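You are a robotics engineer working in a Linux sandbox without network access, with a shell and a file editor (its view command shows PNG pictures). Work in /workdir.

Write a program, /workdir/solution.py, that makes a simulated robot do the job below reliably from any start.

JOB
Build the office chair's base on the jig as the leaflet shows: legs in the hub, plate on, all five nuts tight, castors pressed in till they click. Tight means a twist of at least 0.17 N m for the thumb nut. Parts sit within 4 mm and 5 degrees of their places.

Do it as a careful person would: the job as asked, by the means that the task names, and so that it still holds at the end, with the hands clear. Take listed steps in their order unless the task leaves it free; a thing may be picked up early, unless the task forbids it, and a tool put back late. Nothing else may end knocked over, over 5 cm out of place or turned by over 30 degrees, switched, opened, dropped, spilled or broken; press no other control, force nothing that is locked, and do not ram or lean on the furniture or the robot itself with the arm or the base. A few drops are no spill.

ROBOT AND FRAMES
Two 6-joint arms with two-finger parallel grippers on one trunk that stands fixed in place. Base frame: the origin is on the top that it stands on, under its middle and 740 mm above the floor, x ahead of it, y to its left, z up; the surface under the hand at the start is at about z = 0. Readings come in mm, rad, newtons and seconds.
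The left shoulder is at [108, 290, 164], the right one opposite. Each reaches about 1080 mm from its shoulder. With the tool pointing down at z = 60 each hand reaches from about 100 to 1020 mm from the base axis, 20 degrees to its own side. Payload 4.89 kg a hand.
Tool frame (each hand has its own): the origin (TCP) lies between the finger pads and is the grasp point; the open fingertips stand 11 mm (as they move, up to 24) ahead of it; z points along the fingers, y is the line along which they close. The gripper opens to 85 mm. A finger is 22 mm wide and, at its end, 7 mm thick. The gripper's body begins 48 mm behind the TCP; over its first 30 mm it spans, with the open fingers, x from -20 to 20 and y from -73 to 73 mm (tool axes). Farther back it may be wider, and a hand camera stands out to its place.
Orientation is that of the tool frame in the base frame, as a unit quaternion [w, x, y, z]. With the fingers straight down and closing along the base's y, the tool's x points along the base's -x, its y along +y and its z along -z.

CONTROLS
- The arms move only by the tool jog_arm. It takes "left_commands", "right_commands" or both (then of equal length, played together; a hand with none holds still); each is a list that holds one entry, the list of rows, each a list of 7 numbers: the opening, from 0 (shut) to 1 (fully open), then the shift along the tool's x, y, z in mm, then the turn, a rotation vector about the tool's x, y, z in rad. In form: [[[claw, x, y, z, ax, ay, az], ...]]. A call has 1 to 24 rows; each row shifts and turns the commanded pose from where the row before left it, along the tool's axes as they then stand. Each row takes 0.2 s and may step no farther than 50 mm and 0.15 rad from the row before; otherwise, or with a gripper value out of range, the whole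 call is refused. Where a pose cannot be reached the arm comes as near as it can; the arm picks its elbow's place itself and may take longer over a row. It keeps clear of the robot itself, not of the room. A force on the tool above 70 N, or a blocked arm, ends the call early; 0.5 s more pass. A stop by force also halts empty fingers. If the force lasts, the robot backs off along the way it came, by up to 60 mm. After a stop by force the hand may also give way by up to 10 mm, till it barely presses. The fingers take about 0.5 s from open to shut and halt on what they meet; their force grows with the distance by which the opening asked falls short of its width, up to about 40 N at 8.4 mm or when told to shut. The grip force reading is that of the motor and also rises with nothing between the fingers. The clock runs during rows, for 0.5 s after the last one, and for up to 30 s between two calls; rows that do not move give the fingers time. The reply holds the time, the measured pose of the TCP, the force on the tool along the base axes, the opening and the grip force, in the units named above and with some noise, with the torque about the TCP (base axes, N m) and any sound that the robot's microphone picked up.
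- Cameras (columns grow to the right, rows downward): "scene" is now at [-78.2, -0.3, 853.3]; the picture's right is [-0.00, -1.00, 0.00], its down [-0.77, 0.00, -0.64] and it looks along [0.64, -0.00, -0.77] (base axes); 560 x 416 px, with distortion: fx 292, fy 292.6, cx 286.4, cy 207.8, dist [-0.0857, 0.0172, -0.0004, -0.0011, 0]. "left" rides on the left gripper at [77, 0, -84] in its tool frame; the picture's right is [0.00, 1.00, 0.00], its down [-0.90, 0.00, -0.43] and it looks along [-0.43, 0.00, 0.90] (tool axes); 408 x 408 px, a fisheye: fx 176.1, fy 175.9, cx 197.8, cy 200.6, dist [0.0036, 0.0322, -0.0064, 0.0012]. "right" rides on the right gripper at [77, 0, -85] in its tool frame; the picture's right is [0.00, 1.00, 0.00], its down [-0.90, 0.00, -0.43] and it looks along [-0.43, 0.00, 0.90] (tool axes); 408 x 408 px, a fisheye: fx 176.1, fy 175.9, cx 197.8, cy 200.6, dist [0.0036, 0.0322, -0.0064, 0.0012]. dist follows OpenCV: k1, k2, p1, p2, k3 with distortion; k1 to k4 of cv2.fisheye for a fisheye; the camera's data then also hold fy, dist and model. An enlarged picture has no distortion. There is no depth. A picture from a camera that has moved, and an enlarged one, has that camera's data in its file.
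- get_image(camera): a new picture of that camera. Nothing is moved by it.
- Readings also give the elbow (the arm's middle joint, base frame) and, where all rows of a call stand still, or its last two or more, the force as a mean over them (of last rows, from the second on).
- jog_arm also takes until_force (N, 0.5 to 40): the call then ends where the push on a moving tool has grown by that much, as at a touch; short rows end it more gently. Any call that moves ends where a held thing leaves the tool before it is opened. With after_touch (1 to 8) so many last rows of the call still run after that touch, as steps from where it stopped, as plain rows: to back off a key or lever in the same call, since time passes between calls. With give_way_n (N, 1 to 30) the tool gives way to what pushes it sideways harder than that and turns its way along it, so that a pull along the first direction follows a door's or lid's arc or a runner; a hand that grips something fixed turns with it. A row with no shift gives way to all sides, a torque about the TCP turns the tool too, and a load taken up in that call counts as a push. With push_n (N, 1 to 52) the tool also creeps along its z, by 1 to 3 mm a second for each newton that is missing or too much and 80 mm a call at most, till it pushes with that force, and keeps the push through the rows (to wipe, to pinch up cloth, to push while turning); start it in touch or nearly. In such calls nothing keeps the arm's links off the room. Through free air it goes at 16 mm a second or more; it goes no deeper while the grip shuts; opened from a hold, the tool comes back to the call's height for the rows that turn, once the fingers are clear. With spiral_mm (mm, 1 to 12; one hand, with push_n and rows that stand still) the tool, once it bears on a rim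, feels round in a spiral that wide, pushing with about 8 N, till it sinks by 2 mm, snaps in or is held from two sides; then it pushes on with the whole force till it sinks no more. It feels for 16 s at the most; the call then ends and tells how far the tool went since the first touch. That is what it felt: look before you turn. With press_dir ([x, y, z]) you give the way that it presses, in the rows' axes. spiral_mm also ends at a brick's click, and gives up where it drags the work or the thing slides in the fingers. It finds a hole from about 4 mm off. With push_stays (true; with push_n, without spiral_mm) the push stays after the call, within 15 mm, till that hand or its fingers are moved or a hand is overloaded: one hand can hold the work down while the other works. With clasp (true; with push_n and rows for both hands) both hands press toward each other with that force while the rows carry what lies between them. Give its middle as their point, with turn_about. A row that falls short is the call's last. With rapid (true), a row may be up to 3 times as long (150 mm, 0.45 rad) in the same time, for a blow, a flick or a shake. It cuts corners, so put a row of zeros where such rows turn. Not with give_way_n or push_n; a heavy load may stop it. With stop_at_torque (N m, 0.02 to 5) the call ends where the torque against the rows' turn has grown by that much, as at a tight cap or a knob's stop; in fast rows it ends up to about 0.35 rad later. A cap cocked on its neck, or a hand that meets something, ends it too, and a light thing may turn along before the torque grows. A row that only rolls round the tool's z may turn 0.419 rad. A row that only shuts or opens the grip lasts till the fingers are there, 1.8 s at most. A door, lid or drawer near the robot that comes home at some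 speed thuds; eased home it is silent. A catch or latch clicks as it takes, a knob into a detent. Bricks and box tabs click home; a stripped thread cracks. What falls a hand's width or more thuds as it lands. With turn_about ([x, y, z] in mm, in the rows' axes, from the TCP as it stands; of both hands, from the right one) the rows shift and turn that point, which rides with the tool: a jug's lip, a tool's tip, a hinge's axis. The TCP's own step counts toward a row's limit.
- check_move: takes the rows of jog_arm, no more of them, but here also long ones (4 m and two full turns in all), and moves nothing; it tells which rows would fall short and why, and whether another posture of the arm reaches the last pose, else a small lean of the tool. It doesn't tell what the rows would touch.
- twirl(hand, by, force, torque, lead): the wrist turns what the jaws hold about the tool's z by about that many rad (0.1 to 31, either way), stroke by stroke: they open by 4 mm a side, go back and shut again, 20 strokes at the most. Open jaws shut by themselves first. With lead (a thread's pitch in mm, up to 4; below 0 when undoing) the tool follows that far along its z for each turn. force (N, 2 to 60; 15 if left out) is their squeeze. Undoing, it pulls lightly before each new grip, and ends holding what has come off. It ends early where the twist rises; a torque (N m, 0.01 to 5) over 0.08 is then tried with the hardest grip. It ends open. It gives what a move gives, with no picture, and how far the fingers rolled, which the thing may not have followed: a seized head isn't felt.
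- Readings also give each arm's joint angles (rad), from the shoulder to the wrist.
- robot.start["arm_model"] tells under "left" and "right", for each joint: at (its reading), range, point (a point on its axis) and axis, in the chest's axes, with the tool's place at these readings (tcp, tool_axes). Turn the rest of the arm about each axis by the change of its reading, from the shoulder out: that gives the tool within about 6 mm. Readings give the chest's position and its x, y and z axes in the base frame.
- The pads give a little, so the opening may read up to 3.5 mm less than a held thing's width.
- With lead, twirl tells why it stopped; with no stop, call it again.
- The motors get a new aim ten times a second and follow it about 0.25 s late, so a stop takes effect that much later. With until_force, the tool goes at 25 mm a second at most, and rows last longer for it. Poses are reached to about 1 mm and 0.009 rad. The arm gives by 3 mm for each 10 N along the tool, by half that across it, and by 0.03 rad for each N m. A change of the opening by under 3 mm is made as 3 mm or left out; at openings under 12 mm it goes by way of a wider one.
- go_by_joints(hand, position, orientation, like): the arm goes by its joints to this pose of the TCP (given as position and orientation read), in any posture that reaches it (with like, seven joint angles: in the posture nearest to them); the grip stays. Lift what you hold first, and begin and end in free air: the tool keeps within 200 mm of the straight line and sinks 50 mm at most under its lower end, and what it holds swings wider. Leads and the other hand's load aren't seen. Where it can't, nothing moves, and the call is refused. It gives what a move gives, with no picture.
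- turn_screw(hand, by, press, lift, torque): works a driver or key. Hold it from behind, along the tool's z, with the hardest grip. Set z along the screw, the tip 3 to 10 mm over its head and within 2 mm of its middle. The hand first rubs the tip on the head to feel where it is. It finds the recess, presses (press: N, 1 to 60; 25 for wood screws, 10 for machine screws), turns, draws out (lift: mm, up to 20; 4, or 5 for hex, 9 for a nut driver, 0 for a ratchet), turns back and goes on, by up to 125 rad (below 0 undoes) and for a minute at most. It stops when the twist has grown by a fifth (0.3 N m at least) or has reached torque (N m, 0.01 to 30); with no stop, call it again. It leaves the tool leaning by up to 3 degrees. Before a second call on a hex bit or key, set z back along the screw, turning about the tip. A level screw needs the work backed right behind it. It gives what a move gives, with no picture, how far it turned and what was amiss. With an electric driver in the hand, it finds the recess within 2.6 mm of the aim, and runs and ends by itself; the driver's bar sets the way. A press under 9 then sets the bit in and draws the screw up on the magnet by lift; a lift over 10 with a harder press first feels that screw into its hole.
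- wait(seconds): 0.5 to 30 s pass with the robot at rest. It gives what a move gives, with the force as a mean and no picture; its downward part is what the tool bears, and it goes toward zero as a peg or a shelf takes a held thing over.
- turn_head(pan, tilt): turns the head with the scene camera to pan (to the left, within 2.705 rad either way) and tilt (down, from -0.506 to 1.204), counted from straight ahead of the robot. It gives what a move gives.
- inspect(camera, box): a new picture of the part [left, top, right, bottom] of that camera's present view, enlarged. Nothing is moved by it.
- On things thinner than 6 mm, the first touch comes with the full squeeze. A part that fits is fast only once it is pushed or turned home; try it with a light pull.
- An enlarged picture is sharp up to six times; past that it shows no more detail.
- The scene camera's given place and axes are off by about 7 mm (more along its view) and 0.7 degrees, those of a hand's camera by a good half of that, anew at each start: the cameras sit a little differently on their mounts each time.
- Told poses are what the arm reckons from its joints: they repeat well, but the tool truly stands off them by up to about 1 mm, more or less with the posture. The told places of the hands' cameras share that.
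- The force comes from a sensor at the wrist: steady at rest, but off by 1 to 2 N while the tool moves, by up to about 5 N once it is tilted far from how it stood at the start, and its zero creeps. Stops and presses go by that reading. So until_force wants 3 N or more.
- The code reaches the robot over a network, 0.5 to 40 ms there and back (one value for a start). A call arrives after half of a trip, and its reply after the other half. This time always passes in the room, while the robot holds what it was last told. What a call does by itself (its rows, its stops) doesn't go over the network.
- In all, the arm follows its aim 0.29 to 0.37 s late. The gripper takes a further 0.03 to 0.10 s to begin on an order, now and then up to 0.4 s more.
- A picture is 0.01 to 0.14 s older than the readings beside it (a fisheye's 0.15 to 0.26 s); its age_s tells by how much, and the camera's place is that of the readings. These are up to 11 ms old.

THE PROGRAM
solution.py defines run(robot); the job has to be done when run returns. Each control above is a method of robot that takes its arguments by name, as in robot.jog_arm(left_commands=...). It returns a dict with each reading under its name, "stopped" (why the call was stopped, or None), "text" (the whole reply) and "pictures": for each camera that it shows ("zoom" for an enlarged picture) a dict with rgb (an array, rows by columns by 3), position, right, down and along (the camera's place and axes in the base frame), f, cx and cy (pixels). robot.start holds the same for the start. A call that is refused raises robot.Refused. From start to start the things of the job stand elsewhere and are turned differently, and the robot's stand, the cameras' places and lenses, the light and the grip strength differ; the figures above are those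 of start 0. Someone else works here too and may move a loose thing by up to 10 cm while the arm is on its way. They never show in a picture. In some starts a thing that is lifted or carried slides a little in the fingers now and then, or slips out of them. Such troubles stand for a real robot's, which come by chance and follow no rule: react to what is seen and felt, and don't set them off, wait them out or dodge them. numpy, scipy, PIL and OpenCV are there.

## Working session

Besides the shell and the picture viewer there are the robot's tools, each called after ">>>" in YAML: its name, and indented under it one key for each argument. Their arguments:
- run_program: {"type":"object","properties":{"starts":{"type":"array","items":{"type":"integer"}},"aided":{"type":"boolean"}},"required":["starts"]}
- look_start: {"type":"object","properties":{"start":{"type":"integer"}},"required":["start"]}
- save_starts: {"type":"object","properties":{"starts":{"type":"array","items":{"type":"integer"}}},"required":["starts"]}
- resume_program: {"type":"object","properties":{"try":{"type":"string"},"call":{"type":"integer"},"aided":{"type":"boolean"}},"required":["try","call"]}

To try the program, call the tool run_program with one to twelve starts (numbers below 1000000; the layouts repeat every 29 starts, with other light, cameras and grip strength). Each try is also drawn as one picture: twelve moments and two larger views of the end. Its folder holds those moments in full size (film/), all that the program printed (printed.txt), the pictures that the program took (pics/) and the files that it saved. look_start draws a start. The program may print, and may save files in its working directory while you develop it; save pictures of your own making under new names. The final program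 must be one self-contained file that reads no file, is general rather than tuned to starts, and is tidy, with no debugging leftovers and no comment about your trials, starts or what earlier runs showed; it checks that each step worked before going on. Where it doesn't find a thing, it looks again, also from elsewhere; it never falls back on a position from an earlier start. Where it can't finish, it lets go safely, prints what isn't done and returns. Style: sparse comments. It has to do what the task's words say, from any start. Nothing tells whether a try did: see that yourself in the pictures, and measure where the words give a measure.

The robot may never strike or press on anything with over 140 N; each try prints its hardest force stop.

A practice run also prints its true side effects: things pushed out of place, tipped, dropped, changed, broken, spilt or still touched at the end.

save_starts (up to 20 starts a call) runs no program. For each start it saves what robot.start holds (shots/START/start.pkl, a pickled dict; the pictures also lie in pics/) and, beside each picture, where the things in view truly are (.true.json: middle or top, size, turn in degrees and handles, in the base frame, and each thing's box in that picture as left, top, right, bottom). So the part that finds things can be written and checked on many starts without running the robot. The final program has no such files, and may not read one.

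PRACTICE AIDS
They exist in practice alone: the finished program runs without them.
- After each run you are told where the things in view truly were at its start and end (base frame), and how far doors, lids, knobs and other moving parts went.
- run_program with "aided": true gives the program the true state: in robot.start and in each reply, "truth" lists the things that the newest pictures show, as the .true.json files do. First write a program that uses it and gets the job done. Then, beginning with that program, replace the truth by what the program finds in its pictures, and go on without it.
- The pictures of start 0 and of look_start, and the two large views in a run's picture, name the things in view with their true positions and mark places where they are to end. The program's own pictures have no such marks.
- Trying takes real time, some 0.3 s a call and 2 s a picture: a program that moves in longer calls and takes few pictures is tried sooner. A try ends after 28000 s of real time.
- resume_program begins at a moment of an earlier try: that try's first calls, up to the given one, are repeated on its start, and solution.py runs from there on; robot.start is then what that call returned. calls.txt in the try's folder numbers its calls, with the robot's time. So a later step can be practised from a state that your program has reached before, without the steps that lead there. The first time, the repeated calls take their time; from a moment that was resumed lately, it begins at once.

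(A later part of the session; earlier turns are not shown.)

```bash
cd /workdir/dev; sed -n 1,520p final_v12.py
```

```text
"""Builds the office chair's base on the jig: legs, clamp plate, thumb nuts, castors.

Lengths are in mm and poses are 4 x 4 matrices in the robot's base frame. Parts are found by fitting
edge models to the pictures, and every grasp and path is checked against a model of the bench.
"""
import contextlib
import itertools
import re
from collections import Counter, namedtuple
from dataclasses import dataclass

import cv2
import numpy as np
from scipy.optimize import least_squares
from scipy.spatial import ConvexHull
from scipy.spatial.transform import Rotation


class Trouble(Exception):
    """A step did not work."""


class NoWay(Trouble):
    """An arm finds no clear way, and has not moved."""


# ---------------------------------------------------------------- geometry

def shift(x=0.0, y=0.0, z=0.0):
    pose = np.eye(4)
    pose[:3, 3] = x, y, z
    return pose


def turn(axis, degrees):
    i, j = {"x": (1, 2), "y": (2, 0), "z": (0, 1)}[axis]
    c, s = np.cos(np.radians(degrees)), np.sin(np.radians(degrees))
    pose = np.eye(4)
    pose[i, i], pose[i, j], pose[j, i], pose[j, j] = c, -s, s, c
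    return pose


def frame(position, rotation):
    pose = shift(*position)
    pose[:3, :3] = rotation
    return pose


def twist(vector):
    return frame(vector[:3], Rotation.from_rotvec(vector[3:]).as_matrix())


def untwist(pose):
    return np.r_[pose[:3, 3], Rotation.from_matrix(pose[:3, :3]).as_rotvec()]


def carry(pose, points):
    """Points (n, 3) moved by a pose, or by each of a stack of poses."""
    points = np.asarray(points, float)
    moved = points @ np.swapaxes(pose[..., :3, :3], -1, -2)
    return moved + (pose[..., :3, 3] if points.ndim == 1 else pose[..., None, :3, 3])


def unit(vector):
    vector = np.asarray(vector, float)
    return vector / np.maximum(np.linalg.norm(vector, axis=-1, keepdims=True), 1e-9)


def heading(pose):
    return np.degrees(np.arctan2(pose[1, 0], pose[0, 0]))


def lean(pose):
    return np.degrees(np.arccos(np.clip(pose[..., 2, 2], -1, 1)))


def apart(a, b):
    """Distance and angle in degrees between two poses."""
    step = untwist(inv(a) @ b)
    return np.linalg.norm(step[:3]), np.degrees(np.linalg.norm(step[3:]))


inv = np.linalg.inv
norm = np.linalg.norm
DOWN = turn("y", 180)


# ---------------------------------------------------------------- shapes

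def box(x, y, z):
    return np.array(list(itertools.product(x, y, z)), float)


def circle(centre, axis, radius, angles):
    """Points on a circle about a coordinate axis, with their outward directions."""
    k = "xyz".index(axis)
    outward = np.zeros((len(angles), 3))
    outward[:, (k + 1) % 3], outward[:, (k + 2) % 3] = np.cos(np.radians(angles)), np.sin(np.radians(angles))
    return np.asarray(centre, float) + radius * outward, outward


def drum(centre, axis, radius, ends, sides=16):
    along = np.eye(3)["xyz".index(axis)]
    rim = circle(centre, axis, radius, np.arange(sides) * 360 / sides)[0]
    return np.vstack([rim + end * along for end in ends])


class Shape:
    """Convex solids for hiding and clearance, and the edges that show in a picture."""

    def __init__(self, spacing=4.0):
        self.spacing = spacing
        self.solids, self.tubes = [], []
        self.corners, self.edges = np.zeros((0, 3)), np.zeros((0, 9))

    def solid(self, points):
        hull = ConvexHull(points)
        self.solids.append((np.unique(hull.equations.round(5), axis=0), hull.min_bound, hull.max_bound))
        self.corners = np.vstack([self.corners, hull.points[hull.vertices]])
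        self.centre = (self.corners.min(0) + self.corners.max(0)) / 2
        self.radius = norm(self.corners - self.centre, axis=1).max()
        return self

    def _samples(self, a, b):
        count = max(1, round(norm(b - a) / self.spacing))
        points = a + (b - a) * ((np.arange(count) + 0.5) / count)[:, None]
        return np.c_[points, np.tile(unit(b - a), (count, 1)), np.zeros((count, 3))]

    def line(self, *points, bright=(0, 0, 0)):
        """bright points to the lighter side where that is known."""
        points = np.array(points, float)
        rows = np.vstack([self._samples(a, b) for a, b in zip(points, points[1:])])
        rows[:, 6:] = bright
        self.edges = np.vstack([self.edges, rows])

    def ring(self, centre, axis, radius, span=(0, 360), bright=0):
        """bright is 1 where the outside is known to be the lighter side, -1 for the inside."""
        turns = (span[1] - span[0]) / 360
        count = round(turns * max(12, 2 * np.pi * radius / self.spacing))
        points, outward = circle(centre, axis, radius, span[0] + 360 * turns * (np.arange(count) + 0.5) / count)
        tangents = np.cross(np.eye(3)["xyz".index(axis)], outward)
        self.edges = np.vstack([self.edges, np.c_[points, tangents, bright * outward]])

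    def tube(self, a, b, radius, arc=(0, 0, 0)):
        """A round outline; where it is not a whole tube, arc points from the axis to its chord, in radii."""
        self.tubes.append((self._samples(np.array(a, float), np.array(b, float)), radius, np.array(arc)))

    def skin(self):
        """Points on the surface, as balls of no size."""
        points = np.vstack([self.corners[::1 + len(self.corners) // 60], self.edges[::1 + len(self.edges) // 60, :3]])
        return np.c_[points, np.zeros(len(points))]

    def hides(self, points, eye, skin=0.5):
        rays = eye - points
        hidden = np.zeros(len(points), bool)
        for planes, _, _ in self.solids:
            height = points @ planes[:, :3].T + planes[:, 3] + skin
            rate = rays @ planes[:, :3].T + 1e-9
            crossing = -height / rate
            enter = np.where(rate < 0, crossing, 0).max(1).clip(0)
            hidden |= enter < np.where(rate > 0, crossing, 1).min(1).clip(None, 1)
        return hidden

    def outline(self, eye):
        """Rows of point, tangent and lighter side for the edges seen from eye, in the shape's frame."""
        rows = [self.edges]
        for samples, radius, arc in self.tubes:
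            sight = eye - samples[0, :3]
            sight -= samples[0, 3:6] * (sight @ samples[0, 3:6])
            cosine = min(radius / max(norm(sight), 1e-6), 1.0)
            for side in (-1, 1):
                offset = cosine * unit(sight) + side * np.sqrt(1 - cosine ** 2) * np.cross(samples[0, 3:6], unit(sight))
                if offset @ arc >= arc @ arc:
                    rows.append(samples + np.r_[radius * offset, np.zeros(6)])
        rows = np.vstack(rows)
        return rows[~self.hides(rows[:, :3], eye)]

    def distance(self, points, reach):
        """A lower bound of the distance to the surface, below zero inside; looked at up to reach."""
        distance = np.full(len(points), np.inf)
        near = np.flatnonzero(norm(points - self.centre, axis=1) < self.radius + reach)
        for planes, low, high in self.solids:
            outside = norm(np.maximum(low - points[near], points[near] - high).clip(0), axis=1)
            close = outside < reach[near]
            gap = (points[near[close]] @ planes[:, :3].T + planes[:, 3]).max(1)
            gap = np.where(gap > 0, np.maximum(gap, outside[close]), gap)
            distance[near[close]] = np.minimum(distance[near[close]], gap)
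        return distance


# ---------------------------------------------------------------- the parts and the bench

FIFTHS = [turn("z", 72 * k) for k in range(5)]
HUB_TOP = 62.0
STUD = turn("z", 36) @ shift(57.3)
SOCKET = shift(253.1, 0, 20.7)
AXLE = np.array([20.0, 0.0, 35.0])
# The title and the dark drawings on the leaflet, across and up the sheet
FIGURES = [[(-197, 275), (-197, 295), (-32, 295), (-32, 275)], [(-197, 202), (-162, 233), (-107, 220), (-110, 179), (-165, 169)],
           [(-85, 54), (-43, 94), (32, 82), (29, 27), (-45, 13)], [(79, 51), (97, 107), (154, 107), (172, 51), (125, 18)]]


def leg_shape():
    """In the hub's frame, as mounted along x."""
    shape = Shape(5)
    cuts = [(38.8, 18.5, 0, -39), (75.8, 12, 0, -39), (93.3, 24, 1.9, -29.4), (240.8, 17.75, 13.3, -5.1)]
    keel = [(38.8, 18.5, -39), (75.8, 12, -39), (93.3, 15.8, -37.5), (240.8, 9.5, -13.2)]
    sections = [np.vstack([box([x], [-half, half], [top, foot]), box([x], [-narrow, narrow], [low])])
                for (x, half, top, foot), (_, narrow, low) in zip(cuts, keel)]
    for pair in zip(sections, sections[1:]):
        shape.solid(np.vstack(pair))
    socket = SOCKET[:3, 3]
    shape.solid(drum(socket, "z", 17.8, (-27, 0)))
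    shape.ring(socket, "z", 17.8)
    shape.ring(socket, "z", 5.6, bright=1)
    shape.tube(socket - (0, 0, 20), socket, 17.8)
    shape.line((38.8, -18.5, 0), (38.8, 18.5, 0))

    def deck(x, y):
        return x, y, np.interp(x, (93.3, 240.8), (1.9, 13.3))

    for side in (-1, 1):
        shape.line(*[(x, side * half, top) for x, half, top, _ in cuts])
        shape.line(*[(x, side * half, foot) for x, half, _, foot in cuts])
        shape.line(*[(x, side * narrow, low) for x, narrow, low in keel[1:]])
        shape.line((38.8, side * 18.5, 0), (38.8, side * 18.5, -39))
        shape.line(deck(98.2, side * 15), deck(228.3, side * 15), bright=(0, side, 0))
        for near in 98.2 + 33.08 * np.arange(4):
            far = near + 30.88
            shape.line(deck(near, side * 2), deck(near, side * 13), bright=(-1, 0, 0))
            shape.line(deck(far, side * 2), deck(far, side * 13), bright=(1, 0, 0))
    return shape


def plate_shape():
    shape = Shape(5)
    shape.solid(drum((0, 0, 0), "z", 74, (0, 3), 30)).solid(drum((0, 0, 0), "z", 28, (3, 17)))
    shape.ring((0, 0, 3), "z", 74)
    shape.ring((0, 0, 17), "z", 28)
    shape.ring((0, 0, 17), "z", 25)
    for fifth in FIFTHS:
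        shape.ring(carry(fifth @ STUD, (0, 0, 3)), "z", 3.5)
    return shape


def nut_shape():
    shape = Shape(2)
    shape.solid(drum((0, 0, 0), "z", 11.6, (9.5, 21))).solid(drum((0, 0, 0), "z", 6.7, (0, 9.5)))
    angles = np.arange(33) * 360 / 32
    lobes = circle((0, 0, 0), "z", 11.75 + 0.55 * np.cos(np.radians(8 * angles))[:, None], angles)[0]
    for height in (9.5, 21):
        shape.line(*(lobes + (0, 0, height)))
    shape.ring((0, 0, 0), "z", 6.7)
    shape.tube((0, 0, 0), (0, 0, 9.5), 6.7)
    return shape


def castor_shape():
    """From the collar's seat, z toward the wheels and y along their axle."""
    shape = Shape(3)
    hood = circle(AXLE, "y", 28.5, np.linspace(93, 242, 7))[0]
    for side in (-1, 1):
        across = np.array([0, side, 0])
        shape.solid(np.vstack([drum(AXLE, "y", 25, (12 * side, 17 * side), 20), drum(AXLE, "y", 23.2, (7.4 * side, 24 * side), 20)]))
        shape.ring(AXLE + 24 * across, "y", 23.3, bright=-1)
        shape.ring(AXLE + 24 * across, "y", 17.6, bright=1)
        shape.ring(AXLE + 22 * across, "y", 28.5, (93, 242))
        shape.ring(AXLE + 7.4 * across, "y", 23.1, (-80, 80))
        shape.tube(AXLE + 9.5 * across, AXLE + 21.5 * across, 24.8)
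    shape.solid(np.vstack([hood + (0, 22, 0), hood - (0, 22, 0)]))
    shape.tube(AXLE - (0, 22, 0), AXLE + (0, 22, 0), 28.5, arc=(hood[[0, -1]].mean(0) - AXLE) / 28.5)
    for end in (*hood[[0, -1]], *circle(AXLE, "y", 26, (93, 242))[0]):
        shape.line(end - (0, 22, 0), end + (0, 22, 0))
    shape.solid(drum((0, 0, 0), "z", 5.5, (-22, 0), 10)).solid(drum((0, 0, 0), "z", 8.4, (0, 33), 10))
    shape.tube((0, 0, -19), (0, 0, 0), 5.5)
    shape.tube((0, 0, 2), (0, 0, 26), 8.3)
    for height, radius in ((-22, 3.8), (2, 8.3)):
        shape.ring((0, 0, height), "z", radius)
    return shape


def hub_shape():
    """From the middle of its top."""
    shape = Shape(4)
    shape.solid(drum((0, 0, 0), "z", 74, (-HUB_TOP, -40), 20))
    shape.solid(np.vstack([carry(fifth, box([38.3], [-19.2, 19.2], [-40, 0])) for fifth in FIFTHS]))
    shape.ring((0, 0, -3.8), "z", 23.1)
    for k, fifth in enumerate(FIFTHS):
        shape.line(*carry(fifth, [(72.8, -13.3, 0), (38.3, -19.2, 0), (38.3, 19.2, 0), (72.8, 13.3, 0)]))
        shape.ring((0, 0, 0), "z", 74, (72 * k + 10.4, 72 * k + 61.6))
        wedge = np.vstack([circle((0, 0, 0), "z", 74, np.linspace(10.4, 61.6, 5))[0],
                           circle((0, 0, 0), "z", 42.8, [26.6, 45.4])[0]])
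        shape.solid(carry(fifth, np.vstack([wedge, wedge - (0, 0, 40)])))
        shape.solid(carry(fifth @ STUD, drum((0, 0, 0), "z", 3, (0, 10), 6)))
    return shape


def jig_shape():
    """The board, its five blocks and the strip beside it, from the table under the hub."""
    shape = Shape(12)
    shape.solid(np.vstack([carry(fifth, box([-218], [-150, 150], [0, 12])) for fifth in FIFTHS]))
    for fifth in FIFTHS:
        shape.solid(carry(fifth, box([206, 241], [-20, 20], [12, 47])))
        shape.line(*carry(fifth, [(-218, -140, 12), (-218, 140, 12)]))
    return shape.solid(box([-223, 156], [316, 354], [0, 28.5]))


def leaflet_shape():
    """The leaflet on its stand, from the middle of its lower edge."""
    shape = Shape(14)
    shape.solid(np.vstack([box([0, -3], [-210, 210], [4]), box([-151, -154], [-210, 210], [263])]))
    shape.solid(box([-190, 0], [-210, 210], [0, 4]))
    shape.line((0, -210, 4), (-151, -210, 263), (-151, 210, 263), (0, 210, 4), (0, -210, 4))
    shape.line((-20, -210, 4), (-190, -210, 4), (-190, 210, 4), (-20, 210, 4))
    for side in (-131, 131):
        shape.solid(np.vstack([box([-180, 0], [side - 1, side + 1], [4]), box([-122], [side - 1, side + 1], [205])]))
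        shape.line((-40, side + np.sign(side), 4), (-180, side + np.sign(side), 4))
    for figure in FIGURES:
        corners = carry(shift(z=4) @ turn("y", -30.2), [(0, *corner) for corner in figure])
        for a, b in zip(corners, np.roll(corners, 1, axis=0)):
            shape.line(a, b, bright=unit((a + b) / 2 - corners.mean(0)))
    return shape


LEG, PLATE, NUT, CASTOR = leg_shape(), plate_shape(), nut_shape(), castor_shape()
HUB, JIG, LEAFLET = hub_shape(), jig_shape(), leaflet_shape()
ROOM = Shape().solid(box([-2000, 2000], [-2000, 2000], [-100, 0])).solid(box([-2000, 2000], [-900, -630], [0, 2000]))
MAST = Shape().solid(box([-160, 20], [-60, 60], [0, 950]))
PARKED = Shape().solid(box([270, 510], [-480, -235], [365, 700])).solid(box([-180, 165], [-510, -175], [0, 700]))


# ---------------------------------------------------------------- seeing

@dataclass(eq=False)
class Thing:
    shape: Shape
    pose: np.ndarray
    loose: bool = False

    @property
    def centre(self):
        return carry(self.pose, self.shape.centre)

    def hides(self, points, eye, skin=0.5):
        rays = unit(eye - points)
        near = norm(np.cross(self.centre - points, rays), axis=1) < self.shape.radius + abs(skin)
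        local = inv(self.pose)
        near[near] = self.shape.hides(carry(local, points[near]), carry(local, eye), skin)
        return near


class Picture:
    def __init__(self, data, mount, balls):
        """mount corrects the camera's told pose; balls (x, y, z, radius) stand for the robot."""
        self.data, self.mount = data, mount
        self.told = frame(data["position"], np.transpose([data["right"], data["down"], data["along"]]))
        self.balls = balls[norm(balls[:, :3] - self.eye, axis=1) > balls[:, 3] + 15]
        self.tones = np.sqrt(data["rgb"].astype(np.float32) / 255)
        self.blurred = {}

    @property
    def eye(self):
        return (self.told @ self.mount)[:3, 3]

    def project(self, points, nudge=np.eye(4)):
        data, pose = self.data, self.told @ self.mount @ nudge
        x, y, z = np.moveaxis((points - pose[:3, 3]) @ pose[:3, :3], -1, 0)
        if data.get("model") == "fisheye":
            radius = np.hypot(x, y) + 1e-9
            angle = np.arctan2(radius, z)
            gain = angle * np.polyval([*data["dist"][3::-1], 1], np.minimum(angle, 1.6) ** 2) / radius
        else:
            gain = 1 / np.maximum(z, 1e-3)
            if data.get("model"):
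                gain *= np.polyval([*data["dist"][1::-1], 1], np.minimum((x * x + y * y) * gain ** 2, 2))
        return np.stack([data["cx"] + data["f"] * gain * x, data["cy"] + data.get("fy", data["f"]) * gain * y], -1)

    def scale(self, point):
        """Pixels to the millimetre."""
        return self.data["f"] / norm(point - self.eye)

    def frames(self, pixels):
        inside = np.all((pixels > 4) & (pixels < np.array(self.tones.shape[1::-1]) - 5), axis=-1)
        if self.data.get("model") == "fisheye":
            inside &= norm(pixels - (self.data["cx"], self.data["cy"]), axis=-1) < 0.46 * len(self.tones)
        return inside

    def shows(self, points, scenery=(), skin=0.5):
        shown = self.frames(self.project(points))
        rays, toward = points[shown] - self.eye, self.balls[:, :3] - self.eye
        depth = np.clip(unit(rays) @ toward.T, 0, norm(rays, axis=1)[:, None])
        miss = (toward ** 2).sum(1) - 2 * depth * (unit(rays) @ toward.T) + depth ** 2
        shown[shown] = np.all(miss > (self.balls[:, 3] + 2) ** 2, axis=1)
        for thing in scenery:
            shown[shown] = ~thing.hides(points[shown], self.eye, skin)
        return shown

    def smooth(self, grain):
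        """The blurred picture and the noise of a difference across that grain."""
        if grain not in self.blurred:
            image = cv2.GaussianBlur(self.tones, (0, 0), 0.8 * grain)
            noise = np.percentile(norm(image[::3, 2 * grain:] - image[::3, :-2 * grain], axis=2), 30)
            self.blurred[grain] = image, noise
        return self.blurred[grain]

    def edges(self, shape, pose, scenery):
        """The shape's edge rows that this picture should show, in the shape's frame."""
        rows = shape.outline(carry(inv(pose), self.eye))
        return rows[self.shows(carry(pose, rows[:, :3]), scenery)]

    def trace(self, rows, pose):
        """Pixels of edge rows, the direction across each, and whether that is known to be the lighter side."""
        pixels = self.project(carry(pose, rows[:, :3]))
        along = unit(self.project(carry(pose, rows[:, :3] + 0.1 * rows[:, 3:6])) - pixels)
        across = along[:, ::-1] * (-1, 1)
        lighter = ((self.project(carry(pose, rows[:, :3] + 0.1 * rows[:, 6:])) - pixels) * across).sum(1)
        return pixels, across * np.where(lighter < 0, -1, 1)[:, None], np.any(rows[:, 6:], axis=1)


def sample(image, pixels):
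    pixels = pixels.astype(np.float32)
    return cv2.remap(image, pixels[..., 0], pixels[..., 1], cv2.INTER_CUBIC, borderMode=cv2.BORDER_REPLICATE)


def match(picture, rows, pose, window):
    """For each edge row the likeliest edge within window pixels: its place, the way across it and its weight."""
    pixels, across, sided = picture.trace(rows, pose)
    grain = max(1, round(window / 5))
    image, noise = picture.smooth(grain)
    steps = np.arange(-window - grain, window + 1.1 * grain, grain / 4)
    probes = pixels[:, None] + steps[:, None] * across[:, None]
    profile = np.mean([sample(image, probes + k * grain * across[:, None, ::-1] * (-1, 1)) for k in (-2, -1, 0, 1, 2)], axis=0)
    change, steps = profile[:, 8:] - profile[:, :-8], steps[5:-5]
    strength = norm(change, axis=2) * ((change.sum(2) > 0) | ~sided[:, None])
    before, middle, after = strength[:, :-2], strength[:, 1:-1], strength[:, 2:]
    peaks = (middle - 1.5 * noise - 0.005).clip(0) * (middle >= before) * (middle > after)
    best = np.arange(len(rows)), np.argmax(np.sqrt(peaks) * np.exp(-(steps / window) ** 2), axis=1)
    vertex = (before - after)[best] / np.minimum(2 * (before - 2 * middle + after)[best], -1e-6)
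    offset = steps[best[1]] + grain / 4 * vertex.clip(-1, 1)
    return pixels + offset[:, None] * across, across, (peaks[best] / 0.03).clip(0, 1)


Fit = namedtuple("Fit", "pose share evidence")


def likeliest(fits):
    return max(fits, key=lambda found: found.evidence)


def fit(shape, pose, pictures, slack, windows=(5, 3, 1.5, 0.8), scenery=(), pivot=None, mount_slack=None):
    """Lays the shape's edges onto the pictures; gives the pose and how well the edges are met.

    slack is how far the pose may be off about the pivot (mm and degrees). With mount_slack the pictures' mount
    is corrected as well.
    """
    pivot = shift(*carry(pose, shape.centre)) if pivot is None else pivot
    slack = np.r_[slack, [] if mount_slack is None else mount_slack]
    slack = np.where(np.arange(len(slack)) % 6 < 3, slack, np.radians(slack))
    numbers, start = np.zeros(len(slack)), inv(pivot) @ pose

    def misses(numbers):
        now = pivot @ twist(numbers[:6] * slack[:6]) @ start
        nudge = np.eye(4) if mount_slack is None else twist(numbers[6:] * slack[6:])
        return np.concatenate([((picture.project(carry(now, rows[:, :3]), nudge) - found) * across).sum(1)
                               for picture, rows, found, across, _, _ in views])

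    for window in windows:
        views = []
        for picture in pictures:
            rows = picture.edges(shape, pose, scenery)
            if len(rows) >= 12:
                scale = picture.scale(pivot[:3, 3])
                width = max(2.0, window * scale)
                views.append((picture, rows, *match(picture, rows, pose, width),
                              np.tile([width, 0.3 + 0.15 * scale, min(1.0, 30 / len(rows))], (len(rows), 1))))
        if not views:
            return Fit(pose, 0.0, -np.inf)
        weights = np.concatenate([view[4] for view in views])
        width, error, share = np.vstack([view[5] for view in views]).T
        for _ in range(3):
            miss = misses(numbers)
            slopes = np.transpose([(misses(numbers + 1e-3 * step) - miss) / 1e-3 for step in np.eye(len(slack))])
            trust = weights * share / error ** 2 / (1 + (3 * miss / width) ** 2)
            numbers -= np.linalg.solve(slopes.T * trust @ slopes + np.eye(len(slack)), slopes.T * trust @ miss + numbers)
        pose = pivot @ twist(numbers[:6] * slack[:6]) @ start
        if mount_slack is not None:
            for picture in pictures:
                picture.mount = picture.mount @ twist(numbers[6:] * slack[6:])
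            miss, numbers[6:] = misses(np.r_[numbers[:6], np.zeros(6)]), 0
        else:
            miss = misses(numbers)
    met = np.sqrt(weights) * (abs(miss) < 2 * error)
    return Fit(pose, float(met.mean()), float((met - 0.45).sum() - (numbers ** 2).sum()))


def search(shape, poses, pictures, span, step, scenery=(), count=4):
    """The best few of these poses, each tried at level offsets of up to span."""
    ticks = np.arange(-span, span + step / 2, step)
    offsets = box(ticks, ticks, [0])
    scores, counts = np.zeros((len(poses), len(offsets))), np.zeros((len(poses), len(offsets)))
    ways = circle((0, 0, 0), "z", 1, np.arange(16) * 22.5)[1][:, :2].astype(np.float32)
    for picture in pictures:
        reach = max(1, round(0.7 * step * picture.scale(carry(poses[0], shape.centre))))
        image, noise = picture.smooth(max(1, reach // 3))
        slope = np.stack([cv2.Sobel(image.sum(2), cv2.CV_32F, *order) for order in ((1, 0), (0, 1))], -1) * max(1, reach // 3) / 7
        size = norm(slope, axis=2, keepdims=True) + 1e-6
        answer = np.sqrt(((size - 2 * noise - 0.005) / 0.1).clip(0, 1)) * (slope @ ways.T / size).clip(0) ** 8
        answer = cv2.dilate(answer, cv2.getStructuringElement(cv2.MORPH_ELLIPSE, (2 * reach + 1,) * 2))
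        answer = np.dstack([answer, np.maximum(answer, np.roll(answer, 8, axis=2))]) - 0.7 * answer.mean(2, keepdims=True)
        for k, pose in enumerate(poses):
            rows = picture.edges(shape, pose, scenery) if span < shape.radius / 2 else shape.outline(carry(inv(pose), picture.eye))
            rows = rows[::1 + len(rows) // 150]
            _, across, sided = picture.trace(rows, pose)
            pixels = picture.project(carry(pose, rows[:, :3]) + offsets[:, None]).round()
            inside = picture.frames(pixels)
            u, v = np.moveaxis((pixels * inside[..., None]).astype(int), -1, 0)
            scores[k] += (answer[v, u, np.argmax(across @ ways.T, axis=1) + 16 * ~sided] * inside).sum(1)
            counts[k] += inside.sum(1)
    scores /= counts + 0.2 * counts.max() + 1
    best = []
```

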